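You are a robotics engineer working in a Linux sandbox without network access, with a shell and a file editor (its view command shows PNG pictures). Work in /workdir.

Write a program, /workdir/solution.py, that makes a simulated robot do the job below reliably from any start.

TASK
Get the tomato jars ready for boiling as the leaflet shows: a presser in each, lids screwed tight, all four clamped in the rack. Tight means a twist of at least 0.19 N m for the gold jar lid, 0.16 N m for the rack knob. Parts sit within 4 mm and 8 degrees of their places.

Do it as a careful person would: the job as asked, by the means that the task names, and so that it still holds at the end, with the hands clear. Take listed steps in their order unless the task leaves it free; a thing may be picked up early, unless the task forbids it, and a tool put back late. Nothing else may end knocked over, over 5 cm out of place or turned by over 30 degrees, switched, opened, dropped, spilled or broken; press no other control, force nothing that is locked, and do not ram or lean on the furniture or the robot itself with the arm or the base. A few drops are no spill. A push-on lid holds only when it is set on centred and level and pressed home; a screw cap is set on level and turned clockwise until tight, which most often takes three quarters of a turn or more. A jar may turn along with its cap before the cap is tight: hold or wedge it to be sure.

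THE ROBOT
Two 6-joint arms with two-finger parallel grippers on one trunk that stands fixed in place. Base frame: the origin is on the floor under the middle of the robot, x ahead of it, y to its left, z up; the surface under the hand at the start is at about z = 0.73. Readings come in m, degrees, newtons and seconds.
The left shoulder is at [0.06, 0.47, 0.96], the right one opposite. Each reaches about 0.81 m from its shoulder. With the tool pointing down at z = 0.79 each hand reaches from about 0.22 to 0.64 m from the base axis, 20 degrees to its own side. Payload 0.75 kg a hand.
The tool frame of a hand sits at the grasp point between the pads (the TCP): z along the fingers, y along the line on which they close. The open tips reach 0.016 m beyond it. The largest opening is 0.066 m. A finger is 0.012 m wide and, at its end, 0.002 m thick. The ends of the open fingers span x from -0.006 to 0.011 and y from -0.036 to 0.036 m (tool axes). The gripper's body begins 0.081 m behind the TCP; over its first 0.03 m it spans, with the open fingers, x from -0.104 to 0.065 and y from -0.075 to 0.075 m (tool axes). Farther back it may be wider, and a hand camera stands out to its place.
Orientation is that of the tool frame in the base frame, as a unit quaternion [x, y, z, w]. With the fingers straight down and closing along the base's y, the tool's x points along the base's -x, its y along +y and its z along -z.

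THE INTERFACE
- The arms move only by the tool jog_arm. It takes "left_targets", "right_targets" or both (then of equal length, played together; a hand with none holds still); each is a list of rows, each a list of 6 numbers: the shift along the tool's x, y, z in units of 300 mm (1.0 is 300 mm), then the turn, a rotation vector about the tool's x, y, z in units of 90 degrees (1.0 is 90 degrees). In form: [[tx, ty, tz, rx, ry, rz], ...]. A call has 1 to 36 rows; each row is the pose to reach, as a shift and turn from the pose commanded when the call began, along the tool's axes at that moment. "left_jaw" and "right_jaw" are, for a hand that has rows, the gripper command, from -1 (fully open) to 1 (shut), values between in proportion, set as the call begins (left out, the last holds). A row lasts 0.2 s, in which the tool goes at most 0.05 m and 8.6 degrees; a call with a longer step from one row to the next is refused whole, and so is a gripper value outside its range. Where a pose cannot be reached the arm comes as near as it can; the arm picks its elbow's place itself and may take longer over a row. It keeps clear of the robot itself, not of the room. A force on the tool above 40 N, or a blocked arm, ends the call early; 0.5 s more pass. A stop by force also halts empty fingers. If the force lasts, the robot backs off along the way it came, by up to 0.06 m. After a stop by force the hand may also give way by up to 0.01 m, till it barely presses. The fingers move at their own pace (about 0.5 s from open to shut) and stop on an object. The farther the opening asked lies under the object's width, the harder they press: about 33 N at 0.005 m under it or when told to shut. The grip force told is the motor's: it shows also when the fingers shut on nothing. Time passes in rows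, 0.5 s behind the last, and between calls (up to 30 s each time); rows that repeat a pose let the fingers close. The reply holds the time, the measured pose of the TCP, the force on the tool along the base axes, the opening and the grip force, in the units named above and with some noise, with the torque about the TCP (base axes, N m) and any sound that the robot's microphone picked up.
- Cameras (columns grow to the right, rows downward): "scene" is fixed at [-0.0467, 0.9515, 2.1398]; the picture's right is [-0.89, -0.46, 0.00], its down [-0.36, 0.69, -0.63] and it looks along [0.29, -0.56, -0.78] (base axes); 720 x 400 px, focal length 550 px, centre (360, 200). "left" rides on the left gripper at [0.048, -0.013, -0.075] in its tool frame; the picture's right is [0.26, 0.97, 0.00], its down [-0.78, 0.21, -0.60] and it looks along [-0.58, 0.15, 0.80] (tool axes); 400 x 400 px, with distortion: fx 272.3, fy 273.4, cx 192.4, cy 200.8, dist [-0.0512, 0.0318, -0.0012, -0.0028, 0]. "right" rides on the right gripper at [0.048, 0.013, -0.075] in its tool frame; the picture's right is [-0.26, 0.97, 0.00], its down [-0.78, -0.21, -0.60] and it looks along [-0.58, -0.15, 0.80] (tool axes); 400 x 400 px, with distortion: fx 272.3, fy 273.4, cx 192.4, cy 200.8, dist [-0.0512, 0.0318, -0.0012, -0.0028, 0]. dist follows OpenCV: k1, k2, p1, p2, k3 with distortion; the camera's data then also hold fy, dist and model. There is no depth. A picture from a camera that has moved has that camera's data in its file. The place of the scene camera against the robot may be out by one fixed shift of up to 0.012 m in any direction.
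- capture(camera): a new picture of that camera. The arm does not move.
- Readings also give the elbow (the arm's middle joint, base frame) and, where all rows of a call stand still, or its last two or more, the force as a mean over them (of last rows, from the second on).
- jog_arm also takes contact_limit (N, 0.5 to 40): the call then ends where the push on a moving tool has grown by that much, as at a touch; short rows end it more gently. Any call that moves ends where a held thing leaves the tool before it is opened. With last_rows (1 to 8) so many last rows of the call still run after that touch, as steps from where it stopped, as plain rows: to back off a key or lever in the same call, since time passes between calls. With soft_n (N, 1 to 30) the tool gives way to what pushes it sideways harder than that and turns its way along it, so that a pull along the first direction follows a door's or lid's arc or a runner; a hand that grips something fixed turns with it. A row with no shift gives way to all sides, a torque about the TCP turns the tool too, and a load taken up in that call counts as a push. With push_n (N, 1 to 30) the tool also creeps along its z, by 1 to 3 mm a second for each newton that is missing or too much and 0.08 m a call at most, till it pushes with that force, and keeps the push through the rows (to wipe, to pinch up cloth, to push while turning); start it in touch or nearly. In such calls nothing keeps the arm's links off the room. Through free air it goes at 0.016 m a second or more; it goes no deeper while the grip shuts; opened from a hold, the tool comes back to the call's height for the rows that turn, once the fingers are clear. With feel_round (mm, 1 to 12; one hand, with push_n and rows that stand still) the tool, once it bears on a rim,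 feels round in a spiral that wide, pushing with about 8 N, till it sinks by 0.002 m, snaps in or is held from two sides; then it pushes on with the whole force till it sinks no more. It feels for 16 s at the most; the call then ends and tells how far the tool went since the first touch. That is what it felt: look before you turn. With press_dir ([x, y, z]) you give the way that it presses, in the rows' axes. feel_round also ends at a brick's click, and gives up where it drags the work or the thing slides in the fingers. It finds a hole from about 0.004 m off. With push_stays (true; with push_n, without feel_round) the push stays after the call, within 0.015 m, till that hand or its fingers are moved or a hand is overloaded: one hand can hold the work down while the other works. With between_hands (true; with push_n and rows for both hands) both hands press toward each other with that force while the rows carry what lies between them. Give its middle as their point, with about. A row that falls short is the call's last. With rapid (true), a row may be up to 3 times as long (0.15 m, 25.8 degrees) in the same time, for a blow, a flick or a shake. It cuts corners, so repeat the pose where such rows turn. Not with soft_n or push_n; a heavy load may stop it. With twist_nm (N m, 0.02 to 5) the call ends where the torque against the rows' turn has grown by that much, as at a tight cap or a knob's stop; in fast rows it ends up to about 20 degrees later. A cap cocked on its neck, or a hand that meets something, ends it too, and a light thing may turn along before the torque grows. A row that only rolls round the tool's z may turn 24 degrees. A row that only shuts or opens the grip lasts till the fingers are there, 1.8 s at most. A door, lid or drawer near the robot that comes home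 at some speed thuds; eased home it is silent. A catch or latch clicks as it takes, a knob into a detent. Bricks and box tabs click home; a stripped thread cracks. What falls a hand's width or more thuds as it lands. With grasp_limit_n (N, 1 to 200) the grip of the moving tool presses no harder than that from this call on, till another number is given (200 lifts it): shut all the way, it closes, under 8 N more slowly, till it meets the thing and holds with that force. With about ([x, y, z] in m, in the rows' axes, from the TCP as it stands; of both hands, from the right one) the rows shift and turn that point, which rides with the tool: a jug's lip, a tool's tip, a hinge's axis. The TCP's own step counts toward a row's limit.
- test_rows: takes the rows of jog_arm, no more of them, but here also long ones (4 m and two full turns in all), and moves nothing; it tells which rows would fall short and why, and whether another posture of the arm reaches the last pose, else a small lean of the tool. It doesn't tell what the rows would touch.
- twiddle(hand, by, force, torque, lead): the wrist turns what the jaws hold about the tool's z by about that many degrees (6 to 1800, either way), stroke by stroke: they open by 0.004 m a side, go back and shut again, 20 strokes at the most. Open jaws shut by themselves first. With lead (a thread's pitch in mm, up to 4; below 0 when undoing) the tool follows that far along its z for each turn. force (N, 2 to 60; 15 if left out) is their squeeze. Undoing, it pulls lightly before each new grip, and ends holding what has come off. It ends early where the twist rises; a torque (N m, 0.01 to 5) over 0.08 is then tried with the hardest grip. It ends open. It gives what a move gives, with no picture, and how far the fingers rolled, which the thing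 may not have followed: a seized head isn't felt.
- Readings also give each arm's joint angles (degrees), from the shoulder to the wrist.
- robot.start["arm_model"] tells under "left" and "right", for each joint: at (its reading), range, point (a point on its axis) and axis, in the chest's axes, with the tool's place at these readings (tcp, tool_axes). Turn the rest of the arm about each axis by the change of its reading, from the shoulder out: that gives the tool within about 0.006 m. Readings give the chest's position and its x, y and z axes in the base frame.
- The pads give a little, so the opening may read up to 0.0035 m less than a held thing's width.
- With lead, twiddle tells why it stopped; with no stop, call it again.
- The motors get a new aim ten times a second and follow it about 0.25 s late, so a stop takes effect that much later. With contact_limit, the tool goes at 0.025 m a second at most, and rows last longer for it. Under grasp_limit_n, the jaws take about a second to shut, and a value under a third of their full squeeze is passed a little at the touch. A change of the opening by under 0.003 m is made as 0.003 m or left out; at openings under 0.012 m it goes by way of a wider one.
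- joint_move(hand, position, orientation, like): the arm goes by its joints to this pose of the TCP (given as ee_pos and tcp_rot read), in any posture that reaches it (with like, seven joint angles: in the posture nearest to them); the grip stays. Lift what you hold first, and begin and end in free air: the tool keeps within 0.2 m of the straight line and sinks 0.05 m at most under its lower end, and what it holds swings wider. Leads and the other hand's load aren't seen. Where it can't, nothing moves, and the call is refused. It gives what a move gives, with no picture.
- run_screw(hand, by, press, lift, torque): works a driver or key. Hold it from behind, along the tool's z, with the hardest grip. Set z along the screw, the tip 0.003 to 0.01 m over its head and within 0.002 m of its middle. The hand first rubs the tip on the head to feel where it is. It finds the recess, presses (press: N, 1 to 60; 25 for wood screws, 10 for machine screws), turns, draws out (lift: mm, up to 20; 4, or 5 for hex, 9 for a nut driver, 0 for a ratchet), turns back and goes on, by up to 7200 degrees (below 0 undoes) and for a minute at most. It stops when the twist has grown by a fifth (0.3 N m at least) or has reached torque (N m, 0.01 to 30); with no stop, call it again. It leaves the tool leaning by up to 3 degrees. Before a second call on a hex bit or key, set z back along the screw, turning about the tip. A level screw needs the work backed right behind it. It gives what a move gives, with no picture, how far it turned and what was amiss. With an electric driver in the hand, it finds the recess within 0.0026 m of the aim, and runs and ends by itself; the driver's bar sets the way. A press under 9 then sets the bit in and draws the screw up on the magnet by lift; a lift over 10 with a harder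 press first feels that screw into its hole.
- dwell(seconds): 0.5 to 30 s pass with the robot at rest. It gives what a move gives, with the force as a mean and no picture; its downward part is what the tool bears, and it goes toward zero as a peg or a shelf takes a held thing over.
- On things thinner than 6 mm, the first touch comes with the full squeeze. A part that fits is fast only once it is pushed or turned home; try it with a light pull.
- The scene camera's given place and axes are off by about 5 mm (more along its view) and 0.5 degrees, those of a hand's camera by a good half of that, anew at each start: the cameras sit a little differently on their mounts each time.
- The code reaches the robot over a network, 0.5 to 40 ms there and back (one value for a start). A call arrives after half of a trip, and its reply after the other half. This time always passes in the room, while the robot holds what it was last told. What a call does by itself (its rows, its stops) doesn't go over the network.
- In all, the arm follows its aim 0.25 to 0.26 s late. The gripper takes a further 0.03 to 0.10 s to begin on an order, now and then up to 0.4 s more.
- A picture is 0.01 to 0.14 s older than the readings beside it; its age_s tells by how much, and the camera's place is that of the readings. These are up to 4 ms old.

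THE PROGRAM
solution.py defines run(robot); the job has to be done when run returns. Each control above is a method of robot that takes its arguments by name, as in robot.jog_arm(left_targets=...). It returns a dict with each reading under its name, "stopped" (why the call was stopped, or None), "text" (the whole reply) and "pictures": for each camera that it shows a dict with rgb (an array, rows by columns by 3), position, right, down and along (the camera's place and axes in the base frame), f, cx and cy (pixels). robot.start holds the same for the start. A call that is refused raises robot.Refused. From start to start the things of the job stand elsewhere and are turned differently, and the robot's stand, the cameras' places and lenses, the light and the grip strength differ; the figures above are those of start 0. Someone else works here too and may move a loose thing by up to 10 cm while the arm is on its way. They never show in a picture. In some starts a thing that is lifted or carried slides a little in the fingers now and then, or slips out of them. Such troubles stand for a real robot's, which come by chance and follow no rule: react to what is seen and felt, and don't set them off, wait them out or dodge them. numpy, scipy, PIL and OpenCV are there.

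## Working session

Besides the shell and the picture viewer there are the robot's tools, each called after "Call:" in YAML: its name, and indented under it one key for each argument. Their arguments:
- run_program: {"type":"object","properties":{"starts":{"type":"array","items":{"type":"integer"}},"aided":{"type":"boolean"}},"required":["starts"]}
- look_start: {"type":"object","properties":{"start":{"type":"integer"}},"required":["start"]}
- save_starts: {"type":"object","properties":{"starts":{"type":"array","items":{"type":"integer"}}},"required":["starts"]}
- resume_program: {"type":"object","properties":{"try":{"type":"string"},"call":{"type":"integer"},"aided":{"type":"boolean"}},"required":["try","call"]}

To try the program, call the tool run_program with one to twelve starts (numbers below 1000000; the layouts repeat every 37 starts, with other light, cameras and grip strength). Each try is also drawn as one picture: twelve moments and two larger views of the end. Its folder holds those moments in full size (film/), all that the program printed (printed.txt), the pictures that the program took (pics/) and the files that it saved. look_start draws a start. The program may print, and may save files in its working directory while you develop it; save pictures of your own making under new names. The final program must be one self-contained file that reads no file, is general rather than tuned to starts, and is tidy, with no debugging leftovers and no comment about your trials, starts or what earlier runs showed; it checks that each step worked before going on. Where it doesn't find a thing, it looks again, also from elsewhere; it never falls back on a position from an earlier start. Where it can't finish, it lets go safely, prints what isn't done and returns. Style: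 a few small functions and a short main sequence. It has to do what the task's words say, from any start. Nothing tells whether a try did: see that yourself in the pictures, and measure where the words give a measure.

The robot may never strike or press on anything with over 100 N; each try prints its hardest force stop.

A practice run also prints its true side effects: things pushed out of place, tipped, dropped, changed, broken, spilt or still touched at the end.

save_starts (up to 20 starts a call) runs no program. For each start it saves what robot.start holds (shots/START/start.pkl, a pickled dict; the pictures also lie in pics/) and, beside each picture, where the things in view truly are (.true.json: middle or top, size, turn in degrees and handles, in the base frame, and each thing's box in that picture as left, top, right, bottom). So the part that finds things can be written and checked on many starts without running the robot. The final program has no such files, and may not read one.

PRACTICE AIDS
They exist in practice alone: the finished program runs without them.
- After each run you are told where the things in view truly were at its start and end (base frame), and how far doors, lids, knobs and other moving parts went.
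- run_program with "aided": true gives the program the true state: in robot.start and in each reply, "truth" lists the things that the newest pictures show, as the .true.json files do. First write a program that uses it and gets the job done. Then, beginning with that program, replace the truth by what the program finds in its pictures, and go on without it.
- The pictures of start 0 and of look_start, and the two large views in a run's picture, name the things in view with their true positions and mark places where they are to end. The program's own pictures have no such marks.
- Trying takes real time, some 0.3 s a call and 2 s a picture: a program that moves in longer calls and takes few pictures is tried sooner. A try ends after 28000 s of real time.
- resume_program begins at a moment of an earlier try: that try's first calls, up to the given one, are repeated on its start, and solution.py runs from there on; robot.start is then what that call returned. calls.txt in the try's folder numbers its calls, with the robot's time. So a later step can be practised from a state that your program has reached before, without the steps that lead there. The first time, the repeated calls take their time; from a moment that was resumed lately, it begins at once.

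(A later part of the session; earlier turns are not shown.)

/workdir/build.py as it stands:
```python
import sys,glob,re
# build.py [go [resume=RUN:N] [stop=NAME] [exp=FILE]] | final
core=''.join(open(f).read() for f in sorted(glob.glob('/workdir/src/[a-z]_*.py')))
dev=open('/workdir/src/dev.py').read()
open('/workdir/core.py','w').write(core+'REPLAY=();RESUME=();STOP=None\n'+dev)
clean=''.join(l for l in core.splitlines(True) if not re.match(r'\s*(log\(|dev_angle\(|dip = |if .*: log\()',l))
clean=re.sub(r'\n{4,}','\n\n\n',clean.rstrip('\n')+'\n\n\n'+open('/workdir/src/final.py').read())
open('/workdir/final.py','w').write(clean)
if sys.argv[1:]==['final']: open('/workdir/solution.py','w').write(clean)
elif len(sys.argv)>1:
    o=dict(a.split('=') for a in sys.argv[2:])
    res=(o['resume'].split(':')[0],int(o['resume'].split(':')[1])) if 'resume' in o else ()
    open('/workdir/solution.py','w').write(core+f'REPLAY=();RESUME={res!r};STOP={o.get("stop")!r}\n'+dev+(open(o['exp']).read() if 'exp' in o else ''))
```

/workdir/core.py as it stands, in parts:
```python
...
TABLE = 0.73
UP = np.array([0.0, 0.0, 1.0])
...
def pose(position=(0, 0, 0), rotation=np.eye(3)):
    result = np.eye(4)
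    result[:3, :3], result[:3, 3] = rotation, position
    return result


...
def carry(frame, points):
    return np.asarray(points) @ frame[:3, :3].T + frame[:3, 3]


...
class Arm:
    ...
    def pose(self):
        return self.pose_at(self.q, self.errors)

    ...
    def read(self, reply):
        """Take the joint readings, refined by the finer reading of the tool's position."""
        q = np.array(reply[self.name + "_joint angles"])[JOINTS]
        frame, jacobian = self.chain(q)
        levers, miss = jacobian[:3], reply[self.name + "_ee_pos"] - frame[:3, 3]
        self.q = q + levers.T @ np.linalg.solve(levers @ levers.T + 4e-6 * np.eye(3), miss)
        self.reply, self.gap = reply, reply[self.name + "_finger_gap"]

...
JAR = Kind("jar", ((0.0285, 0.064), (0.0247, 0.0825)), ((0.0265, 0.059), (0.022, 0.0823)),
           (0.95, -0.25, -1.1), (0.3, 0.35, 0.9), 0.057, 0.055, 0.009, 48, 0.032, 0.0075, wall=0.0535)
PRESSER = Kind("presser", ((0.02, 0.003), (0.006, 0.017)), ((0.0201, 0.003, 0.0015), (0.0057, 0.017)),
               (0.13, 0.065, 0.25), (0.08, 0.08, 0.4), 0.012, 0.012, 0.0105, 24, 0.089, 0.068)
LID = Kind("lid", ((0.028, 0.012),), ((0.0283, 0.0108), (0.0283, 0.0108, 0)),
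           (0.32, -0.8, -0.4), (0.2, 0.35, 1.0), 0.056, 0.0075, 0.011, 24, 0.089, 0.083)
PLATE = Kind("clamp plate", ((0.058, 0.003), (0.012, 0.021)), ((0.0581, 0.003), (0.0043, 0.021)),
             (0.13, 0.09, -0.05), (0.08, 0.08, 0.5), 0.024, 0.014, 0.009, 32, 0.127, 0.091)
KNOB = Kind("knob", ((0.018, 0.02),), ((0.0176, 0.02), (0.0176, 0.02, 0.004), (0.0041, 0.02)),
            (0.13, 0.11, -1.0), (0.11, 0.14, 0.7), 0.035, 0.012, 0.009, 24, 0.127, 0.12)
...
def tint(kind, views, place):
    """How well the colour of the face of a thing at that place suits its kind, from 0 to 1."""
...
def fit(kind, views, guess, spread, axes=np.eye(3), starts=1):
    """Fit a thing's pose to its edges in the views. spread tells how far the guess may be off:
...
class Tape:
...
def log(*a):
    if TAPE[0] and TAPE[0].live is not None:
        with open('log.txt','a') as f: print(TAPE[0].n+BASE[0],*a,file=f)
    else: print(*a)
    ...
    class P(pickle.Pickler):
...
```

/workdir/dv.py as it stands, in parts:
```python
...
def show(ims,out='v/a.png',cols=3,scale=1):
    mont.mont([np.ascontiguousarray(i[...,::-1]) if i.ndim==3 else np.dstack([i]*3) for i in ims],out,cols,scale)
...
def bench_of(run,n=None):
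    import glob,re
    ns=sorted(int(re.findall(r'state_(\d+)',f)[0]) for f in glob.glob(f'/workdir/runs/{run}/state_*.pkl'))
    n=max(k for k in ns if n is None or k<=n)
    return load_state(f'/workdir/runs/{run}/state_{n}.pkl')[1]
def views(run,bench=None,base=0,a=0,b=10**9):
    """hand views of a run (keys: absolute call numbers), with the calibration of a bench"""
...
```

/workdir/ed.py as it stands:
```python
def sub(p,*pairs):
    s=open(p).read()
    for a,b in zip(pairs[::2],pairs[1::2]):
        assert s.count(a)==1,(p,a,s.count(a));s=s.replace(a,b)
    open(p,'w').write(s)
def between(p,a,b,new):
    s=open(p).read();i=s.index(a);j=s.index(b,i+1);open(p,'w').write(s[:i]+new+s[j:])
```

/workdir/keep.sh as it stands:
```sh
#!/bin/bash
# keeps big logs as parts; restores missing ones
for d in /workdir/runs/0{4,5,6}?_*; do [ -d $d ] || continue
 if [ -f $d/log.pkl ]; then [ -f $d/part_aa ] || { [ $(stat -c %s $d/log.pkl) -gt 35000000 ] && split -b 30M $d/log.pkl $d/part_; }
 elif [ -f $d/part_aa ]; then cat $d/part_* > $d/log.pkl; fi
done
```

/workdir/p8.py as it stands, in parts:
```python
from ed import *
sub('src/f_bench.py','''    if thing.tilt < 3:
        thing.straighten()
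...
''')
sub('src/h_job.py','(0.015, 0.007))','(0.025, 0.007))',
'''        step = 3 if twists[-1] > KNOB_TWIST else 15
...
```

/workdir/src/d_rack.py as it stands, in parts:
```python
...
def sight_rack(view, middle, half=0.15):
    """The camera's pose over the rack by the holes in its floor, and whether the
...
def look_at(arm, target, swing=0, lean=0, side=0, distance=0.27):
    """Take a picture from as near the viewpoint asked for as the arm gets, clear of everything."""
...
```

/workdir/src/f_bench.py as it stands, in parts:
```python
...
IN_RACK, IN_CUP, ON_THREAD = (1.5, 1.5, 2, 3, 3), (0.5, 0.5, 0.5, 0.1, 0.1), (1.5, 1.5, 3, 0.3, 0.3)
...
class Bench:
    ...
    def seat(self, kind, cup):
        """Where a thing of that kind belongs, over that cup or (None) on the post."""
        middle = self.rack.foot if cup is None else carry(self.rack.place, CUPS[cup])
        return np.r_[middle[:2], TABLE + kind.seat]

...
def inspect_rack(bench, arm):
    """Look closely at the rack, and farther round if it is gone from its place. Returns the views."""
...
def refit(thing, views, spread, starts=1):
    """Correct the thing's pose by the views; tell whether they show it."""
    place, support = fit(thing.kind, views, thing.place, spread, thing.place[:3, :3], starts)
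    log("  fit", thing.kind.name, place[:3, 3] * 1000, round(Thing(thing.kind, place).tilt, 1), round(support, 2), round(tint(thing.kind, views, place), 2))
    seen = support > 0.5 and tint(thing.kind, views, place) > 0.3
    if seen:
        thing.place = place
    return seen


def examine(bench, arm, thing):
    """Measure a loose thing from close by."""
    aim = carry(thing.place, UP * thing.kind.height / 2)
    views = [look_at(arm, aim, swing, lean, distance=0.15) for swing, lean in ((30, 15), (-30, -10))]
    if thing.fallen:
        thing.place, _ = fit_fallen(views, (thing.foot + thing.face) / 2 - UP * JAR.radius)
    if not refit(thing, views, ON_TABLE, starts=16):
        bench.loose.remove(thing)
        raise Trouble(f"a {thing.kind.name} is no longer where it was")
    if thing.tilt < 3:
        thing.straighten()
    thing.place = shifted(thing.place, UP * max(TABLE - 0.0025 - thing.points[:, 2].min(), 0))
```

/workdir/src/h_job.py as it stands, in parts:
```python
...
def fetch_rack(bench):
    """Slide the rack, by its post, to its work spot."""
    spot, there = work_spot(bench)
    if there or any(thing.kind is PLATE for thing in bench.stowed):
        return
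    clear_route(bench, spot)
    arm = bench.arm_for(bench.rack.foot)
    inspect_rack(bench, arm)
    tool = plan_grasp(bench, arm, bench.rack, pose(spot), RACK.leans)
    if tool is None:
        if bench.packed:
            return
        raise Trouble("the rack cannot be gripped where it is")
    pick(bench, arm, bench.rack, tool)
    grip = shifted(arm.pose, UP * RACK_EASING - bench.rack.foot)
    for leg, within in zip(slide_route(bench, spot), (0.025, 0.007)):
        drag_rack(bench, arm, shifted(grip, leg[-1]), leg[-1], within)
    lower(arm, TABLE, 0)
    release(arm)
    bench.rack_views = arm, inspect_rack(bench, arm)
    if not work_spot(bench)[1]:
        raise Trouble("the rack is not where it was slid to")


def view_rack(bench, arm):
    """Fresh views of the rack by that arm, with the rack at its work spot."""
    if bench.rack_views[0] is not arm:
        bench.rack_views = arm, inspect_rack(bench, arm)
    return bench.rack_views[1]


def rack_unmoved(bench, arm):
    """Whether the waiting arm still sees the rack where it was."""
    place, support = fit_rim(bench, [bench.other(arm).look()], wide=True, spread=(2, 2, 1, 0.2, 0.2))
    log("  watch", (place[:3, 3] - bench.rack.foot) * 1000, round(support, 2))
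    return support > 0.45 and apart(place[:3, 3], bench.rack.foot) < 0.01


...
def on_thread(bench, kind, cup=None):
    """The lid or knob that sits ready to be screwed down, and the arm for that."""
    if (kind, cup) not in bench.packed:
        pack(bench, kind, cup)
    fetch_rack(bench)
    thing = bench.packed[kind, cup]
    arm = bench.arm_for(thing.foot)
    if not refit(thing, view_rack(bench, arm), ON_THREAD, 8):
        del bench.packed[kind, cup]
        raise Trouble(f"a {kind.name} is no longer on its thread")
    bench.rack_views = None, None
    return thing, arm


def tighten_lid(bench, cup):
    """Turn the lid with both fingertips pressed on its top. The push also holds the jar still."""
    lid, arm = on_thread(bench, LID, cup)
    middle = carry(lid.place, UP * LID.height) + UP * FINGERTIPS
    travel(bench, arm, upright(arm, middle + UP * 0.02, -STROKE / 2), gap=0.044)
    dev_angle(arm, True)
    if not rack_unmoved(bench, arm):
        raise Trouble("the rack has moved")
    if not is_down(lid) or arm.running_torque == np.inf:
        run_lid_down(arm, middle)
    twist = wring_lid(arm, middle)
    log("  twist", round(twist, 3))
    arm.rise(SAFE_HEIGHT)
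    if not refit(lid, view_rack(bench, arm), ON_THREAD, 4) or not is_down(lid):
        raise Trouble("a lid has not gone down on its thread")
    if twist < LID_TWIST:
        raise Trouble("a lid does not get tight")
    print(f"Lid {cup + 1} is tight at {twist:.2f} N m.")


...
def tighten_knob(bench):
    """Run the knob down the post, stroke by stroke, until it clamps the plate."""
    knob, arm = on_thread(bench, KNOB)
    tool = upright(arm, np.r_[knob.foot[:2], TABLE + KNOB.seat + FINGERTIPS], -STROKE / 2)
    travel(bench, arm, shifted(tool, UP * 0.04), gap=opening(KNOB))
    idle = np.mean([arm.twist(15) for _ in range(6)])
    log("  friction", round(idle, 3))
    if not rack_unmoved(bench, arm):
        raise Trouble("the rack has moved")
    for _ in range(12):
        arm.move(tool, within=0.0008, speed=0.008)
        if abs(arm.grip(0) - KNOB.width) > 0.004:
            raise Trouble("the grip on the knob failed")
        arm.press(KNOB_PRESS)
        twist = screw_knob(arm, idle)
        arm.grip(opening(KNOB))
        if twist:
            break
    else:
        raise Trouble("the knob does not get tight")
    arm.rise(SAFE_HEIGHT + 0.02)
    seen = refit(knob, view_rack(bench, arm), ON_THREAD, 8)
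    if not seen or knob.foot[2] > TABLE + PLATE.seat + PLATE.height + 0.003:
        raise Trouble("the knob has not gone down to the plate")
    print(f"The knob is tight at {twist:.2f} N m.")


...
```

```bash
cd /workdir && bash keep.sh; head -50 runs/055_start157/log.txt; cat src/c_view.py src/d_rack.py; sed -n '75,210p' src/e_things.py
```

```text
485 == pack ['lid', 2]
489   fit lid [ 484.86 -109.75  739.14] 0.9 0.91 0.98
489   plan [22.21 36.  ]
489   dip 16 895
494   fit lid [ 485.42 -109.6   738.84] 0.8 0.76 0.66
503   gripped 55.3 [ 4.07  0.01 11.08]
507   held [ 0.19  0.04 -2.   -0.06  0.37  0.  ] 0.85
517 rack [309.83  66.59] 0.95
521   fit lid [502.42  41.79 729.39] 2.2 0.88 0.9
521   plan [27.17 20.  ]
528   fit lid [501.02  42.28 730.51] 0.0 0.95 0.97
536   gripped 55.0 [ 5.34 -0.03 10.65]
540   held [-1.85  0.15 -0.57  0.14 -0.6  -0.  ] 0.88
541   watch [0.57 1.21 0.63] 0.89
546   over [-0.72  1.15  9.49]
548   held [ 0.56 -0.12 -0.28  0.2   1.16 -0.  ] 0.88
548   seated [ 0.23 -0.82  1.65] 0.9 true [ 0.  0. -0.] tilt 1 jar z 0.778 tilt 1
554 rack [309.87  66.6 ] 0.96
554   fit lid [344.34 121.38 813.78] 0.7 0.91 0.88
554 done lid 3 104s
554 == pack ['lid', 3]
559 rack [310.42  67.55] 0.96
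563   fit lid [ 595.77 -242.06  738.84] 1.2 0.88 0.99
563   plan [26.9 20. ]
567   fit lid [ 595.77 -242.43  738.37] 0.2 0.87 0.82
573   gripped 54.8 [ 3.53  0.05 11.79]
578   held [-0.06 -0.1  -0.79  0.01  0.24 -0.  ] 0.87
579   watch [ 0.67 -0.05  0.01] 0.95
580   over [-0.35 -0.77 11.  ]
582   held [-0.01 -0.05  0.09  0.13  0.18  0.  ] 0.89
582   seated [0.26 0.21 1.31] 0.1 true [ 0.  0. -0.] tilt 0 jar z 0.778 tilt 0
588 rack [310.3   67.47] 0.88
588   fit lid [255.77  99.86 814.28] 0.3 0.92 0.98
588 done lid 4 57s
588 == tighten_lid [0]
593 rack [309.72  66.57] 0.95
593   fit lid [367.76  31.32 813.15] 0.2 0.78 0.33
598   watch [0.57 1.32 0.71] 0.85
615   rub 0 0 [-0.99  1.04 -3.44] [0.03 0.09 0.12 0.09 0.08 0.1  0.09 0.1  0.13 0.14 0.11 0.08] [-4.3, 3.5, 27.4]
633   rub 0 1 [-0.9  -3.11 -0.22] [0.14 0.25 0.3  0.33 0.36 0.42] [-5.7, 4.2, 31.0]
635    twist 0.3 angle 349 jar -8
645   stopped [0.23 0.29 0.3 ]
647    twist 0.3 angle 350 jar -41
660   rub 1.5 1 [-0.35 -2.75 -0.09] [0.29 0.29 0.34 0.27 0.38 0.31] [-7.8, 6.5, 30.1]
662    twist 0.273 angle 351 jar -93
675   rub 1.2 -1 [-4.03 -0.35  0.02] [0.31 0.28 0.27 0.3  0.34 0.34] [2.9, -6.0, 31.2]
677    twist 0.257 angle 351 jar -146
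677   twist 0.277
682 rack [309.91  66.44] 0.93
682   fit lid [366.2   33.2  808.98] 0.5 0.84 0.45
# ---------------------------------------------------------------- pictures

# Edges of a finger that stand out against the scene (mm, tool axes, y outward from the pad).
FINGER_EDGES = np.array([[[7.87, 1.0, 19.8], [13.99, 13.11, -9.38]],
                         [[-6.0, 1.3, 2.1], [-15.29, 3.9, -23.91]],
                         [[1.0, 0.0, 16.0], [6.6, 0.0, 16.0]]])
# Sections of a finger (z, x from and to, y from and to), and boxes round the rest of the hand.
FINGER_SECTIONS = np.array([[16.5, -2.5, 10, -0.5, 3], [-10, -11.5, 15, 1, 14.5],
                            [-30, -19, 20, 3, 22], [-48, -27, 27, 6, 29]])
FINGER_HULL = np.array([[x, y, z] for z, *sides in FINGER_SECTIONS for x in sides[:2] for y in sides[2:]])
HAND_BLOCKS = [((31, -37, -106), (82, 37, -58)), ((-32, -80, -100), (32, 80, -70)),
               ((-118, -42, -160), (-30, 42, -80))]
COLOUR_AXES = np.array([[0.33, 0.33, 0.33], [1, -1, 0], [0.5, 0.5, -1]])


def camera_pose(picture):
    return measured_pose(picture["position"], [picture["right"], picture["down"], picture["along"]])


def on_finger(points, gap, side):
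    return (np.asarray(points) / 1000 + [0, gap / 2, 0]) * [1, side, 1]


class View:
    """A picture of a hand's camera, with the means to measure in it."""

    def __init__(self, arm, picture):
        self.arm, self.gap, self.rgb = arm, arm.gap, picture["rgb"]
        self.matrix = np.array([[picture["f"], 0, picture["cx"]],
                                [0, picture.get("fy", picture["f"]), picture["cy"]], [0, 0, 1]])
        self.dist = np.array(picture.get("dist", np.zeros(5)), float)
        self.colours = cv2.GaussianBlur(np.float32(self.rgb @ COLOUR_AXES.T), (0, 0), 0.7)
        self.q = arm.solve(camera_pose(picture) @ np.linalg.inv(arm.given_mount), arm.q)
        self.place()

    def place(self):
        self.tool = self.arm.pose_at(self.q, self.arm.errors)
        self.camera = self.tool @ self.arm.mount(self.arm.errors)
        fingers = [carry(self.tool, on_finger(FINGER_HULL, self.gap, side)) for side in (-1, 1)]
        self.free = cv2.erode(self.beside(fingers), np.ones((7, 7), np.uint8), borderValue=0)

    def beside(self, bodies):
        """Mask of the pixels that these clouds of points leave uncovered."""
        mask = np.ones(self.rgb.shape[:2], np.uint8)
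        for points in bodies:
            cv2.fillConvexPoly(mask, cv2.convexHull(np.int32(np.clip(self.pixels(points), -9999, 9999))), 0)
        return mask

    def without(self, bodies):
        view = copy.copy(self)
        view.free = self.free & self.beside(bodies)
        return view

    def pixels(self, points, camera=None):
        camera = self.camera if camera is None else camera
        local = (points - camera[:3, 3]) @ camera[:3, :3]
        depth = np.maximum(local[..., 2], 1e-4)
        x, y = local[..., 0] / depth, local[..., 1] / depth
        r2 = np.minimum(x * x + y * y, 2)
        k1, k2, p1, p2, k3 = self.dist
        scale = 1 + r2 * (k1 + r2 * (k2 + r2 * k3))
        bent = np.stack([x * scale + 2 * p1 * x * y + p2 * (r2 + 2 * x * x),
                         y * scale + 2 * p2 * x * y + p1 * (r2 + 2 * y * y)], -1)
        return bent * np.diag(self.matrix)[:2] + self.matrix[:2, 2]

    def sample(self, image, pixels, smooth=cv2.INTER_LINEAR):
        grid = np.clip(pixels, -9, 999).astype(np.float32)
        return cv2.remap(image, grid[..., 0], grid[..., 1], smooth)

    def sees(self, pixels):
        return self.sample(self.free, np.reshape(pixels, (1, -1, 2)), cv2.INTER_NEAREST)[0] > 0


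def brightening(view, pixels, normals, reach):
    """Where the picture brightens most along each normal, and by how much."""
    steps = np.arange(-reach - 1, reach + 1.1, 0.5)
    grey = cv2.GaussianBlur(view.rgb.mean(2).astype(np.float32), (0, 0), 0.7)
    profiles = view.sample(grey, pixels[:, None] + steps[:, None] * normals[:, None], cv2.INTER_CUBIC)
    slope = profiles[:, 2:] - profiles[:, :-2]
    best, each = slope[:, 1:-1].argmax(1) + 1, np.arange(len(slope))
    a, b, c = slope[each, best - 1], slope[each, best], slope[each, best + 1]
    offset = steps[best + 1] + np.clip(0.25 * (a - c) / np.minimum(a - 2 * b + c, -1e-6), -0.5, 0.5)
    return pixels + offset[:, None] * normals, b


def normals_of(curve):
    return unit(np.gradient(curve, axis=0)[:, ::-1] * [1, -1])


def finger_edges(view, reach):
    """Points on the fingers' edges, with where the picture shows them."""
    mount, found = view.arm.mount(view.arm.errors), []
    for side in (-1, 1):
        middle = view.pixels(on_finger([0, 8, -5], view.gap, side), mount)
        for (first, last), count in zip(FINGER_EDGES, (8, 8, 3)):
            points = on_finger(np.linspace(first, last, count), view.gap, side)
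            pixels = view.pixels(points, mount)
            normals = normals_of(pixels)
            normals *= np.sign(np.sum((pixels - middle) * normals, 1))[:, None]
            seen, contrast = brightening(view, pixels, normals, reach)
            keep = (contrast > 8) & (np.abs(seen - 200) < 195 - reach).all(1)
            found.append(np.c_[points, seen, normals][keep])
    return np.concatenate(found)


# ---------------------------------------------------------------- the rack as a gauge

RACK_FLOOR = TABLE + 0.008
HOLE_PITCH = 0.016
SAFE_HEIGHT = TABLE + 0.16
GAUGE_ANGLES = [(0, 0, 0), (-60, -15, 0), (-35, 10, 15), (0, 20, 0), (35, 10, -15), (60, -15, 0), (0, -25, 0)]
ERROR_SPREAD = np.array([1.5, 0.7, 0.7, 4, 2, 4] + [3] * 3 + [0.35] * 3 + [5, 0.6, 0.6])


def dark_dots(view, middle, half, step=0.0006):
    """Small dark spots at the height of the rack's floor."""
    line = np.arange(-half, half, step)
    xs, ys = np.meshgrid(middle[0] + line, middle[1] + line, indexing="ij")
    pixels = view.pixels(np.stack([xs, ys, np.full_like(xs, RACK_FLOOR)], -1))
    shade = np.log(np.abs(view.sample(view.rgb.mean(2).astype(np.float32), pixels, cv2.INTER_CUBIC)) + 10)
    width = 0.0014 / step
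    xx, yy, xy = (ndimage.gaussian_filter(shade, width, order) * width ** 2
                  for order in ((2, 0), (0, 2), (1, 1)))
    both, weaker = xx + yy, (xx + yy) / 2 - np.hypot((xx - yy) / 2, xy)
    peaks = (both == ndimage.maximum_filter(both, 5)) & (weaker > 0.018)
    peaks &= view.sample(view.free, pixels, cv2.INTER_NEAREST) > 0
    i, j = np.nonzero(peaks[1:-1, 1:-1]) + np.ones((2, 1), int)
    di, dj = ((a - c) / (2 * np.minimum(a - 2 * both[i, j] + c, -1e-9))
              for a, c in ((both[i - 1, j], both[i + 1, j]), (both[i, j - 1], both[i, j + 1])))
    return np.c_[xs[i, j] + di * step, ys[i, j] + dj * step]


def grow_grid(dots, seed, first_step):
    """Number the dots that form a square grid around the seed."""
    across = np.array([-first_step[1], first_step[0]])
    mapping = np.linalg.inv(np.vstack([np.c_[first_step, across, dots[seed]], [0, 0, 1]]))
    for radius in (1.5, 2.3, 3.2, 4.5, 6, 8, 11, 11):
        nodes = cv2.perspectiveTransform(dots[None], mapping)[0]
        off = np.linalg.norm(nodes - nodes.round(), axis=1)
        near = (off < (0.22 if radius < 3 else 0.12)) & (np.linalg.norm(nodes, axis=1) < radius)
        if near.sum() < 5 or np.linalg.matrix_rank(nodes[near].round() - nodes[near][0].round()) < 2:
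            return None
        if near.sum() < 16:
            affine = np.linalg.lstsq(np.c_[dots[near], np.ones(near.sum())], nodes[near].round(), rcond=None)[0]
            mapping = np.vstack([affine.T, [0, 0, 1]])
        else:
            mapping = cv2.findHomography(dots[near], nodes[near].round())[0]
    near &= off < 0.07
    return dots[near], nodes[near].round()


def hole_grid(dots):
    """The largest grid of dots with the pitch of the rack's holes."""
    best = np.zeros((0, 2)), np.zeros((0, 2))
    if len(dots) < 12:
        return best
    distances, neighbours = cKDTree(dots).query(dots, 5)
    for seed in np.argsort(np.abs(distances[:, 1:] - HOLE_PITCH).max(1))[:10]:
        grid = grow_grid(dots, seed, dots[neighbours[seed, 1]] - dots[seed])
        if grid and len(grid[0]) > len(best[0]):
            best = grid
    return best


def rack_frame(x, y, yaw):
    return pose([x, y, TABLE], turn([0, 0, yaw]))


def sight_rack(view, middle, half=0.15):
    """The camera's pose over the rack by the holes in its floor, and whether the
    holes seen leave no doubt about which is the middle one."""
    dots, nodes = hole_grid(dark_dots(view, middle, half))
    if len(dots) < 22:
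        return None, False
    shifts = np.array([(i, j) for i in range(-6, 7) for j in range(-6, 7)])
    squares = np.sum((nodes - shifts[:, None]) ** 2, 2)
    inside = (squares > 0) & (squares <= 29)
    counts = inside.sum(1)
    best, second = np.argsort(-counts)[:2]
    sure = counts[best] - counts[second] >= 2
    if not sure:
        centre = cv2.perspectiveTransform(np.array([[middle[:2]]]), cv2.findHomography(dots, nodes)[0])[0]
        best = np.argmin(np.linalg.norm(shifts - centre, axis=1) + 9 * (counts < counts.max() - 1))
    holes = np.c_[(nodes - shifts[best]) * HOLE_PITCH, np.full(len(nodes), RACK_FLOOR - TABLE)][inside[best]]
    pixels = view.pixels(np.c_[dots, np.full(len(dots), RACK_FLOOR)])[inside[best]]
    _, angles, shift = cv2.solvePnP(holes, pixels, view.matrix, view.dist)
    over = np.linalg.inv(pose(shift[:, 0], turn(np.degrees(angles[:, 0]))))
    quarter = np.round(heading((view.camera @ np.linalg.inv(over))[:3, 0]) / 90)
    return pose(rotation=turn([0, 0, 90 * quarter])) @ over, sure


def rack_middle(view, over):
    return np.r_[(view.camera @ np.linalg.inv(over))[:2, 3], TABLE]


def calibrate(arm, sightings, fingers):
    """Fit the arm's errors to its sightings of the rack and of its own fingers; returns the rack."""
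    def misfit(x):
        errors, mount, rack = x[:15], arm.mount(x[:15]), rack_frame(x[15] / 1000, x[16] / 1000, x[17])
        misses = np.array([difference(arm.pose_at(view.q, errors) @ mount @ np.linalg.inv(over), rack)
                           for view, over in sightings])
        misses[:, 5] = (misses[:, 5] + 45) % 90 - 45
        off = np.sum((sightings[0][0].pixels(fingers[:, :3], mount) - fingers[:, 3:5]) * fingers[:, 5:], 1)
        return np.r_[errors / ERROR_SPREAD, np.ravel(misses / [2e-4, 2e-4, 3e-4, 0.08, 0.08, 0.05]), off / 0.25]

    view, over = sightings[-1]
    view.place()
    rack = view.camera @ np.linalg.inv(over)
    x = np.r_[arm.errors, rack[:2, 3] * 1000, heading(rack[:3, 0])]
    x = least_squares(misfit, x, loss="soft_l1", f_scale=2, x_scale="jac", max_nfev=25).x
    arm.errors = x[:15]
    return rack_frame(x[15] / 1000, x[16] / 1000, x[17])


def viewpoint(arm, target, rotation, distance):
    """Tool pose that shows target at that distance, between the open fingers."""
    mount = arm.mount(arm.errors)
    sight = unit(mount[:3, :3] @ [0, -0.24, 1] * [1, 0, 1])
    return pose(target - rotation @ (mount[:3, 3] * [1, 0, 1] + sight * distance), rotation)


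def look_at(arm, target, swing=0, lean=0, side=0, distance=0.27):
    """Take a picture from as near the viewpoint asked for as the arm gets, clear of everything."""
    bearing = heading(target - arm.shoulder)
    for more in sorted(range(-40, 60, 5), key=abs):
        rotation = pointing(bearing + swing * (1 - max(more, 0) / 90), lean + more, side)
        goals = (viewpoint(arm, target, rotation, distance + back) for back in np.arange(0, 0.5, 0.01))
        goal = next((goal for goal in goals if goal[2, 3] > SAFE_HEIGHT), None)
        if goal is not None and arm.reaches(goal):
            arm.move(goal, within=0.02, gap=FULL_GAP)
            return arm.look()
    raise Trouble(f"the {arm.name} arm cannot look there")


def spot_rack(arm):
    """Look about for the bare rack and tell where its middle is."""
    for x, y in (0.48, 0), (0.48, 0.12), (0.48, -0.12), (0.36, 0), (0.6, 0):
        aim = np.array([x, y, TABLE])
        view = look_at(arm, aim, distance=0.36)
        over, _ = sight_rack(view, aim, 0.25)
        if over is not None:
            return rack_middle(view, over)
    raise Trouble("the rack is nowhere to be seen")


def gauge_rack(arm):
    """View the bare rack from several angles, calibrate the arm on it and return its frame."""
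    middle, views, sightings = spot_rack(arm), [], []
    for angles in GAUGE_ANGLES:
        views.append(look_at(arm, middle, *angles))
        over, sure = sight_rack(views[-1], middle)
        if sure:
            sightings.append((views[-1], over))
            middle = rack_middle(views[-1], over)
    if len(sightings) < 5:
        raise Trouble("the rack could not be measured")
    blend, arm.table_tone = copy.copy(views[0]), table_tone(views)
    blend.rgb = np.mean([view.rgb for view in views], 0)
    for reach in (24, 12, 6, 3, 2):
        rack = calibrate(arm, sightings, finger_edges(blend, reach))
    for view, over in sightings:
        view.place()
        if apart(rack_middle(view, over), rack[:3, 3]) > 0.004:
            arm.errors = np.zeros(15)
            raise Trouble("the rack moved while it was measured")
    return rack


def agree(arms, racks):
    """Turn each arm's frame about its waist so that both see the rack at the same place."""
    levers = [np.cross(UP, rack[:3, 3] - arm.shoulder)[:2] for arm, rack in zip(arms, racks)]
    angles = np.linalg.solve(np.c_[levers[0], -levers[1]], (racks[1] - racks[0])[:2, 3])
    for arm, angle in zip(arms, angles):
        rotation = turn(UP * np.degrees(angle))
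        change = pose(arm.shoulder - rotation @ arm.shoulder, rotation)
        arm.frame = change @ arm.frame
    return change @ racks[1]
    """How well the colour of the face of a thing at that place suits its kind, from 0 to 1."""
    radius, top = kind.rings[0][:2]
    points, values = carry(place, np.r_[0.8 * ring(24), 0.55 * ring(24)] * radius + UP * (top - kind.wall / 4)), [0]
    for view in views:
        pixels = view.pixels(points)
        values.extend(view.sample(likeness(view, kind), pixels[None])[0][view.sees(pixels)])
    return np.mean(values)


def disc(radius):
    line = np.arange(-int(radius / CELL), int(radius / CELL) + 1) * CELL
    return np.uint8(np.hypot(line, line[:, None]) <= radius)


def map_at(height):
    return np.dstack([MAP, np.full(MAP.shape[:2], height)])


def standing_out(view, kind, level):
    """For each place on the map: how much a disc of that kind's size and colour stands out
    from its surroundings there, and how well the view shows the place."""
    radius, top = kind.rings[0][:2]
    like, scores, shown = likeness(view, kind), [], 1
    inner, middle, outer = (np.float32(disc(each)) for each in (0.85 * radius, radius + 0.004, radius + 0.012))
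    for height in {top, top - kind.wall / 2, top - kind.wall}:
        pixels = view.pixels(map_at(level + height))
        free = view.sample(view.free, pixels, cv2.INTER_NEAREST).astype(np.float32)
        both = np.dstack([view.sample(like, pixels) * free, free])
        inside = cv2.filter2D(both, -1, inner)
        around = cv2.filter2D(both, -1, outer) - cv2.filter2D(both, -1, middle)
        scores.append(inside[..., 0] / (inside[..., 1] + 1) - around[..., 0] / (np.abs(around[..., 1]) + 1))
        shown = np.minimum(shown, (inside[..., 1] + around[..., 1]) / (inner.sum() + outer.sum() - middle.sum()))
    steep = unit(view.camera[:3, 3] - map_at(TABLE))[..., 2]
    return np.mean(scores, 0), np.clip(2.5 * shown - 1.5, 0, 1) * np.clip(3 * steep - 1.5, 0, 1)


def candidates(views, kind, level):
    """Places at that level where the views show something like that kind, the likeliest first."""
    scores, weights = np.array([standing_out(view, kind, level) for view in views]).swapaxes(0, 1)
    merged = (scores * weights).sum(0) / (weights.sum(0) + 0.1)
    merged = cv2.GaussianBlur(merged, (0, 0), 1.5)
    places = []
    while merged.max() > 0.25 and len(places) < 16:
        best = MAP[np.unravel_index(merged.argmax(), merged.shape)]
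        places.append(np.r_[best, level])
        merged[np.linalg.norm(MAP - best, axis=2) < 1.8 * kind.radius] = 0
    return places


def circle(eye, radius, *heights, whole=True):
    """Points and tangents of a circle, or of its part that faces the eye."""
    spokes = ring(int(24 + 1600 * radius))
    near = spokes @ eye > radius
    points = spokes * radius + np.where(near, heights[-1], heights[0])[:, None] * UP
    return np.c_[points, np.cross(UP, spokes)][near | whole]


def flanks(eye, radius, low, high):
    """Points and tangents of a cylinder's two outlines."""
    distance, lines = np.hypot(*eye[:2]), []
    for side in (-1, 1) if distance > 1.5 * radius else ():
        spoke = turn(UP * (heading(eye) + side * np.degrees(np.arccos(radius / distance))))[:, 0]
        lines += [np.r_[spoke * radius + UP * height, side * UP] for height in np.arange(high, low, -0.004)]
    return np.reshape(lines, (-1, 6))


def contour(kind, place, view):
    """Points on the thing's visible edges, and the edges' directions, in its own axes."""
    eye = carry(np.linalg.inv(place), view.camera[:3, 3])
    parts = [circle(eye, *each) for each in kind.rings]
    if kind is JAR:
        (radius, top), (neck, mouth) = kind.rings[0], kind.body[1]
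        bottom = top - kind.wall
        if place[2, 2] < 0.7 or eye[2] - top < 0.5 * np.hypot(*eye[:2]):
            parts = [circle(eye, radius, top, whole=eye[2] > top), circle(eye, radius, bottom, whole=eye[2] < bottom),
                     circle(eye, neck, mouth, whole=eye[2] > 2 * mouth)]
            parts += [flanks(eye, neck, kind.body[0][1], mouth - 0.002)] * 2
        parts.append(flanks(eye, radius, bottom, top - 0.004))
    return np.hsplit(np.concatenate(parts), 2)


def edges(view, kind, place, reach):
    """Points of the contour, their normals in the picture, the strongest change of colour
    within reach pixels of each, and its strength."""
    points, tangents = contour(kind, place, view)
    pixels = view.pixels(carry(place, points))
    normals = unit((view.pixels(carry(place, points + 1e-4 * tangents)) - pixels)[:, ::-1] * [1, -1])
    free = view.sees(pixels + reach * normals) & view.sees(pixels - reach * normals)
    steps = np.arange(-reach - 1.5, reach + 1.6, 0.5)
    profiles = view.sample(view.colours, pixels[:, None] + steps[:, None] * normals[:, None], cv2.INTER_CUBIC)
    slope = np.linalg.norm(profiles[:, 4:] - profiles[:, :-4], axis=2)
    best = (np.sqrt(slope) * np.exp(-0.3 * (steps[2:-2] / reach) ** 2))[:, 1:-1].argmax(1) + 1
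    a, b, c = (slope[np.arange(len(slope)), best + k] for k in (-1, 0, 1))
    offset = steps[best + 2] + np.clip(0.25 * (a - c) / np.minimum(a - 2 * b + c, -1e-6), -0.5, 0.5)
    return points[free], normals[free], (pixels + offset[:, None] * normals)[free], b[free]


def fit(kind, views, guess, spread, axes=np.eye(3), starts=1):
    """Fit a thing's pose to its edges in the views. spread tells how far the guess may be off:
    three shifts (mm) and two turns (degrees) about the grip's middle, in the given axes.
    Returns the pose and the share of the contour that the pictures bear out."""
    middle, spread = carry(guess, UP * kind.grip_height), np.r_[spread, 0.1]

    def placed(x):
        rotation = turn(axes @ [x[3], x[4], 0])
        return pose(middle - rotation @ middle + axes @ x[:3] / 1000, rotation) @ guess

    def misses(x, found):
        place = placed(x)
        return np.concatenate([np.sum((view.pixels(carry(place, points)) - seen) * normals, 1) + x[5]
                               for view, (points, normals, seen, _) in zip(views, found)])

    def settle(x, reaches):
        for reach in reaches:
            found = [edges(view, kind, placed(x), reach) for view in views]
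            strength, miss = np.concatenate([each[3] for each in found]), misses(x, found)
            slopes = np.array([misses(x + 0.01 * step, found) - miss for step in np.eye(6)]) / 0.01
            for _ in range(4):
                trust = np.clip(strength / 15, 0, 1) / (1 + (miss / (0.25 * reach)) ** 2) / max(0.7, 0.3 * reach) ** 2
                step = -np.linalg.solve(slopes * trust @ slopes.T + np.diag(spread ** -2),
                                        slopes * trust @ miss + x / spread ** 2)
                x, miss = x + step, miss + step @ slopes
        borne = np.clip(strength / 6 - 0.4, 0, 1) * np.exp(-0.5 * miss ** 2)
        return x, borne.sum() / max(len(borne), 30 * len(views[:2]))

    tries = [settle(np.zeros(6), (4, 2, 2, 2))] + [
        settle(x * spread * (n > 0), (10, 7, 4, 2, 2))
        for n, x in enumerate(np.random.default_rng(0).normal(size=(starts, 6)))]
    x, support = max(tries, key=lambda each: each[1] - 0.005 * np.sum((each[0] / spread) ** 2))
    return placed(x), support
```

```bash
cd /workdir && cat > t100.py <<'E'
import glob,re,collections,numpy as np
S=collections.defaultdict(list)
for f in sorted(glob.glob('runs/04[2-9]*/log.txt')+glob.glob('runs/05[1345]*/log.txt')):
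    for l in open(f):
        m=re.match(r"(\d+)\s+fit ([a-z ]+) \[(.*)\] (\S+) (\S+) (\S+)",l)
        if m: S[m[2]].append((float(m[6]),float(m[5]),f.split('/')[1],int(m[1]),m[3]))
for k,v in S.items():
    a=np.array([x[:2] for x in v]);print(k,len(v),'tint pct',np.percentile(a[:,0],[.2,1,5,50]).round(2),'support',np.percentile(a[:,1],[.2,1,5,50]).round(2))
    for x in sorted(v)[:14]:
        if x[0]<.48: print('   T',x)
    for x in sorted(v,key=lambda x:x[1])[:10]:
        if x[1]<.6 and x[0]>=.48: print('   S',x)
E
python t100.py
```

```text
jar 902 tint pct [0.28 0.73 0.8  0.92] support [0.49 0.64 0.7  0.82]
   T (0.0, 0.28, '045_start37', 182, '287.88 -81.55 737.29')
   T (0.0, 0.5, '045_start37', 240, '271.85 -54.58 738.64')
   T (0.35, 0.45, '045_start54', 123, '365.25 163.53 734.86')
   S (0.94, 0.53, '048_start49', 196, '658.48 275.27 737.01')
   S (0.65, 0.55, '051_start131', 242, '343.86  20.72 747.17')
   S (0.91, 0.57, '044_start53', 105, '544.31 266.37 739.65')
   S (0.97, 0.57, '049_start79', 262, '668.    96.19 738.62')
presser 918 tint pct [0.   0.03 0.72 0.97] support [0.   0.09 0.83 0.92]
   T (0.0, 0.0, '051_start131', 325, '404.41 271.33 739.35')
   T (0.0, 0.02, '044_start59', 347, '530.72 210.36 738.72')
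   T (0.0, 0.09, '053_start156', 323, '540.67 169.75 738.16')
   T (0.0, 0.1, '049_start98', 248, '399.72 370.08 738.77')
   T (0.01, 0.02, '046_start49', 363, '280.62 379.58 730.15')
   T (0.02, 0.02, '053_start174', 296, '291.5  295.62 730.45')
   T (0.02, 0.05, '042_start24', 301, '280.16 300.87 730.8 ')
   T (0.02, 0.09, '046_start38', 253, '330.72 366.65 732.86')
   T (0.03, 0.0, '049_start89', 260, '286.21 281.79 730.43')
   T (0.03, 0.0, '053_start168', 248, '303.27 245.4  731.1 ')
   T (0.04, 0.07, '049_start99', 238, '315.28 246.23 733.17')
   T (0.26, 0.87, '049_start78', 316, '366.07 111.72 735.03')
   T (0.27, 0.95, '053_start154', 440, '369.11  68.87 736.94')
   T (0.4, 0.31, '053_start172', 336, '379.87 293.79 787.31')
lid 1405 tint pct [0.   0.3  0.77 0.98] support [0.07 0.58 0.84 0.93]
   T (0.0, 0.51, '045_start54', 709, '290.42  66.24 809.83')
   T (0.0, 0.55, '045_start54', 758, '293.54  71.39 805.47')
   T (0.0, 0.6, '045_start41', 666, '346.23  36.86 804.69')
   T (0.0, 0.67, '049_start74', 506, '344.32  53.85 803.4 ')
   T (0.01, 0.09, '044_start53', 356, ' 401.09 -434.85  735.27')
   T (0.01, 0.4, '051_start83', 637, '348.61   5.31 813.55')
   T (0.01, 0.53, '045_start41', 549, '382.7  -22.43 810.32')
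   T (0.03, 0.03, '046_start47', 494, ' 491.79 -218.2   739.47')
   T (0.03, 0.03, '048_start55', 538, ' 484.25 -265.12  738.32')
   T (0.03, 0.03, '054_start192', 518, ' 486.7  -266.49  738.15')
   T (0.03, 0.08, '053_start155', 438, ' 487.45 -267.2   738.22')
   T (0.12, 0.58, '049_start74', 461, '341.72  54.14 808.79')
   T (0.27, 0.39, '046_start38', 1185, '227.35  20.66 806.15')
   T (0.28, 0.4, '046_start38', 1225, '227.46  20.71 806.2 ')
   S (0.96, 0.49, '051_start118', 536, ' 538.66 -452.21  735.18')
clamp plate 208 tint pct [0.04 0.7  0.82 0.93] support [0.12 0.81 0.84 0.95]
   T (0.02, 0.1, '045_start37', 1062, ' 595.71 -253.01  738.41')
   T (0.07, 0.15, '053_start149', 770, ' 641.81 -200.    738.86')
knob 361 tint pct [0.02 0.03 0.62 0.95] support [0.16 0.17 0.64 0.79]
   T (0.02, 0.16, '045_start46', 1047, '322.09  74.71 850.07')
   T (0.02, 0.19, '045_start46', 1007, '320.83  73.58 851.94')
   T (0.03, 0.16, '045_start46', 1167, '321.36  74.05 850.37')
   T (0.03, 0.16, '045_start46', 1207, '322.1   74.41 849.77')
   T (0.03, 0.18, '045_start46', 1127, '320.8   72.57 851.31')
   T (0.03, 0.19, '045_start46', 1087, '321.52  72.71 851.75')
   T (0.12, 0.2, '046_start39', 1353, '303.79 -45.2  851.81')
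   T (0.12, 0.21, '046_start39', 1313, '303.5  -45.79 852.32')
   T (0.13, 0.18, '048_start38', 1001, '379.74  10.63 845.14')
   T (0.13, 0.2, '046_start39', 1233, '303.77 -45.45 851.88')
   T (0.16, 0.21, '046_start39', 1393, '303.73 -45.25 851.43')
   T (0.17, 0.16, '046_start39', 1273, '301.79 -45.14 851.14')
   T (0.25, 0.19, '045_start41', 1171, '324.64 -32.02 851.13')
   T (0.32, 0.44, '045_start41', 1399, '736.82 -97.47 802.25')
```

```bash
cd /workdir && cat >> t100.py <<'E'
print('----- good support, low tint')
for k,v in S.items():
    for x in sorted(v):
        if x[0]<.62 and x[1]>.66: print(k,x)
E
python t100.py | sed -n '/-----/,$p'; cat > t101.py <<'E'
from dv import *
ims=[]
for run,base,a,b in(('055_start157',485,589,593),('053_start154',0,436,440),('049_start78',0,312,316)):
    try:
        V=views(run,base=base,a=a,b=b);print(run,list(V));ims+=[v.rgb for v in V.values()][-2:]
    except Exception as e: print(run,e)
show(ims,cols=3)
E
python t101.py
```

```text
----- good support, low tint
presser (0.26, 0.87, '049_start78', 316, '366.07 111.72 735.03')
presser (0.27, 0.95, '053_start154', 440, '369.11  68.87 736.94')
presser (0.46, 0.88, '049_start78', 367, '365.86 112.   735.12')
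presser (0.49, 0.94, '053_start154', 488, '369.33  68.9  736.92')
presser (0.56, 0.81, '042_start26', 313, '268.25 214.4  730.13')
presser (0.57, 0.89, '054_start157', 288, '291.17 418.67 731.04')
presser (0.6, 0.96, '049_start83', 227, '289.19 418.73 731.04')
lid (0.0, 0.67, '049_start74', 506, '344.32  53.85 803.4 ')
lid (0.3, 0.81, '054_start194', 485, '355.35  19.59 813.86')
lid (0.31, 0.82, '054_start231', 470, '352.11  14.85 813.09')
lid (0.33, 0.78, '055_start157', 593, '367.76  31.32 813.15')
lid (0.39, 0.81, '051_start83', 797, '348.22   4.59 812.59')
lid (0.39, 0.82, '054_start194', 558, '356.14  18.01 809.48')
lid (0.4, 0.79, '054_start157', 536, '360.08  22.82 813.07')
lid (0.4, 0.84, '054_start231', 544, '354.85  15.91 808.9 ')
lid (0.44, 0.82, '051_start83', 871, '351.44   4.94 809.1 ')
lid (0.45, 0.82, '054_start157', 618, '361.27  22.6  808.98')
lid (0.45, 0.84, '055_start157', 682, '366.2   33.2  808.98')
lid (0.48, 0.74, '049_start74', 553, '386.06 108.97 739.13')
lid (0.48, 0.93, '053_start157', 81, '208.41 -53.14 731.71')
lid (0.56, 0.98, '049_start74', 770, '346.78  51.91 822.01')
lid (0.57, 0.77, '049_start74', 699, '298.38 271.48 730.3 ')
lid (0.57, 0.91, '051_start83', 77, '207.53 -53.19 731.12')
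lid (0.6, 0.76, '049_start74', 628, '298.79 269.72 729.95')
lid (0.6, 0.83, '049_start83', 421, '207.35 -52.01 730.6 ')
lid (0.61, 0.92, '054_start157', 77, '208.35 -53.56 731.78')
knob (0.6, 0.82, '045_start46', 983, '291.4   41.53 849.33')
055_start157 [591, 593]
053_start154 [437, 440]
049_start78 [312, 316]
```

View /workdir/v/a.png

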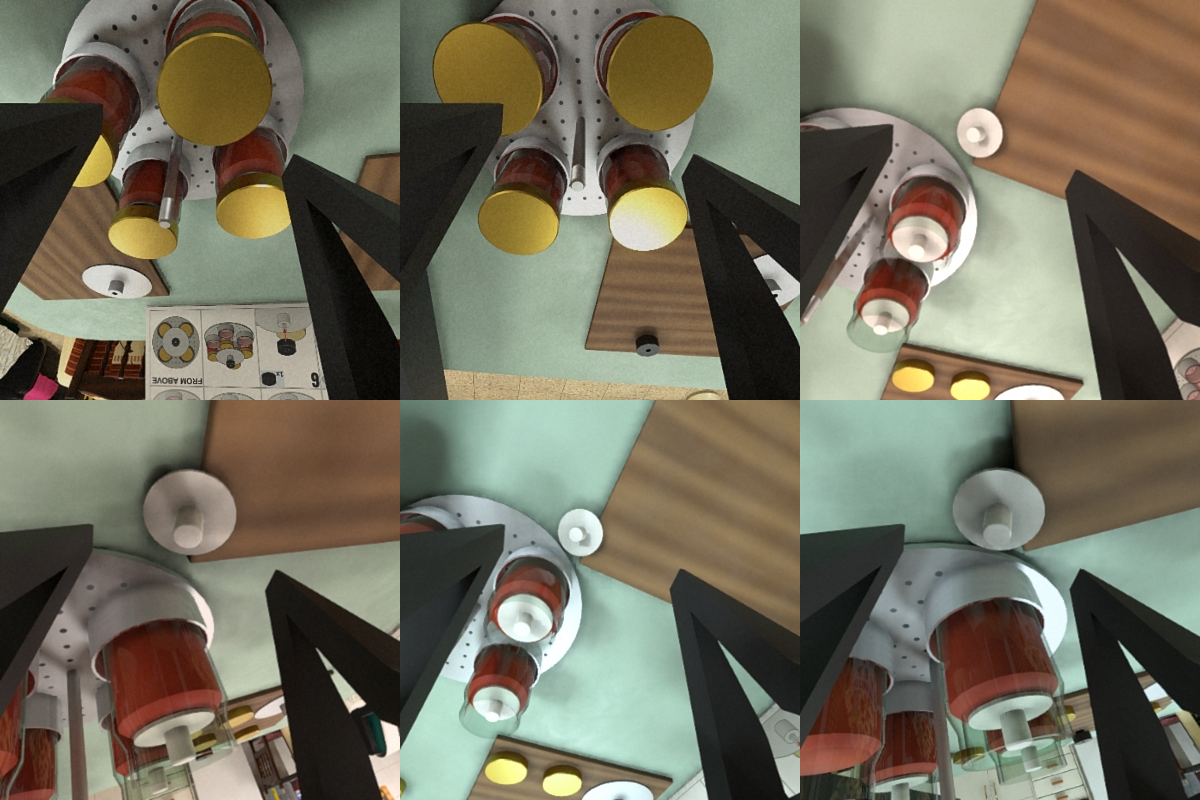

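```bash
cd /workdir && python - <<'E'
from ed import *
sub('src/f_bench.py','''    """Correct the thing's pose by the views; tell whether they show it."""
''','''    """Correct the thing's pose by the views; tell whether they show it.
    Clear edges make up for a colour that glare or shade has spoilt."""
''',
'seen = support > 0.5 and tint(thing.kind, views, place) > 0.3','seen = support > 0.5 and support + tint(thing.kind, views, place) > 0.85',
'''def examine(bench, arm, thing):
    """Measure a loose thing from close by."""
    aim = carry(thing.place, UP * thing.kind.height / 2)
    views = [look_at(arm, aim, swing, lean, distance=0.15) for swing, lean in ((30, 15), (-30, -10))]
''','''def close_views(arm, thing):
    middle = carry(thing.place, UP * thing.kind.height / 2)
    return [look_at(arm, middle, swing, lean, distance=0.15) for swing, lean in ((30, 15), (-30, -10))]


def examine(bench, arm, thing):
    """Measure a loose thing from close by."""
    views = close_views(arm, thing)
''')
sub('src/d_rack.py','''        aim = np.array([x, y, TABLE])
        view = look_at(arm, aim, distance=0.36)
        over, _ = sight_rack(view, aim, 0.25)''','''        target = np.array([x, y, TABLE])
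        view = look_at(arm, target, distance=0.36)
        over, _ = sight_rack(view, target, 0.25)''')
sub('src/h_job.py','''def rack_unmoved(''','''def see_in_rack(bench, arm, thing, spread):
    """Measure a thing in the rack, from close by if the views of the rack do not show it."""
    return refit(thing, view_rack(bench, arm), spread, 8) or refit(thing, close_views(arm, thing), spread, 8)


def rack_unmoved(''',
'''    bench.rack_views = arm, inspect_rack(bench, arm)
    if not refit(thing, bench.rack_views[1], IN_RACK, 8) or thing.tilt > 6:''','''    bench.rack_views = None, None
    if not see_in_rack(bench, arm, thing, IN_RACK) or thing.tilt > 6:''',
'if not refit(thing, view_rack(bench, arm), ON_THREAD, 8):','if not see_in_rack(bench, arm, thing, ON_THREAD):',
'if not refit(lid, view_rack(bench, arm), ON_THREAD, 4) or','if not see_in_rack(bench, arm, lid, ON_THREAD) or',
'seen = refit(knob, view_rack(bench, arm), ON_THREAD, 8)','seen = see_in_rack(bench, arm, knob, ON_THREAD)')
E
python build.py
cat > t102.py <<'E'
# absent-thing test: fit each kind at its seat in rack views taken before it was put there
from dv import *
import glob,re
from multiprocessing import Pool
core.log=lambda *a:None
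def one(run):
    L=open(f'runs/{run}/log.txt').read()
    done={m[2]:int(m[1]) for m in re.finditer(r'(\d+) done (.*) \d+s',L)}
    V=views(run);out=[]
    for after,kind,cups in(('jar 1',JAR,(1,2,3)),('jar 3',JAR,(3,)),('jar 4',PRESSER,range(4)),('presser 4',LID,range(4)),('lid 2',LID,(2,3)),('tightening lid 4',PLATE,(None,)),('clamp plate',KNOB,(None,))):
        if after not in done: continue
        n=done[after];b=bench_of(run,n);vs=[V[k] for k in sorted(V) if k<=n][-2:]
        for c in cups:
            p,s=fit(kind,vs,pose(b.seat(kind,c)),IN_RACK,np.eye(3),8);out.append((kind.name,round(s,2),round(tint(kind,vs,p),2),run,n))
    return out
runs=[f.split('/')[1] for f in sorted(glob.glob('runs/05[34]*/log.pkl'))]
with Pool(2) as P: R=sum(P.map(one,runs),[])
for k in('jar','presser','lid','clamp plate','knob'):
    r=sorted([x for x in R if x[0]==k],key=lambda x:-(x[1]+x[2])-(x[1]>.45));print(k,len(r),[x[1:] for x in r[:4]],'max support',max(x[1] for x in r))
E
time python t102.py
```

```text
jar 72 [(np.float64(0.53), np.float64(0.0), '054_start205', 141), (np.float64(0.5), np.float64(0.0), '054_start157', 192), (np.float64(0.48), np.float64(0.0), '053_start157', 207), (np.float64(0.47), np.float64(0.0), '053_start154', 151)] max support 0.53
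presser 72 [(np.float64(0.49), np.float64(0.07), '054_start157', 281), (np.float64(0.54), np.float64(0.0), '054_start157', 281), (np.float64(0.51), np.float64(0.0), '053_start157', 296), (np.float64(0.51), np.float64(0.0), '053_start174', 288)] max support 0.54
lid 108 [(np.float64(0.63), np.float64(0.0), '054_start157', 391), (np.float64(0.62), np.float64(0.0), '053_start159', 399), (np.float64(0.62), np.float64(0.0), '054_start205', 369), (np.float64(0.61), np.float64(0.0), '053_start155', 377)] max support 0.63
clamp plate 17 [(np.float64(0.34), np.float64(0.24), '054_start157', 872), (np.float64(0.35), np.float64(0.22), '054_start205', 799), (np.float64(0.3), np.float64(0.22), '053_start154', 973), (np.float64(0.32), np.float64(0.19), '053_start172', 849)] max support 0.35
knob 17 [(np.float64(0.24), np.float64(0.31), '053_start154', 1011), (np.float64(0.17), np.float64(0.28), '053_start155', 859), (np.float64(0.2), np.float64(0.25), '054_start194', 822), (np.float64(0.21), np.float64(0.23), '054_start157', 905)] max support 0.24
real	0m34.815s
user	1m0.224s
sys	0m6.289s
```

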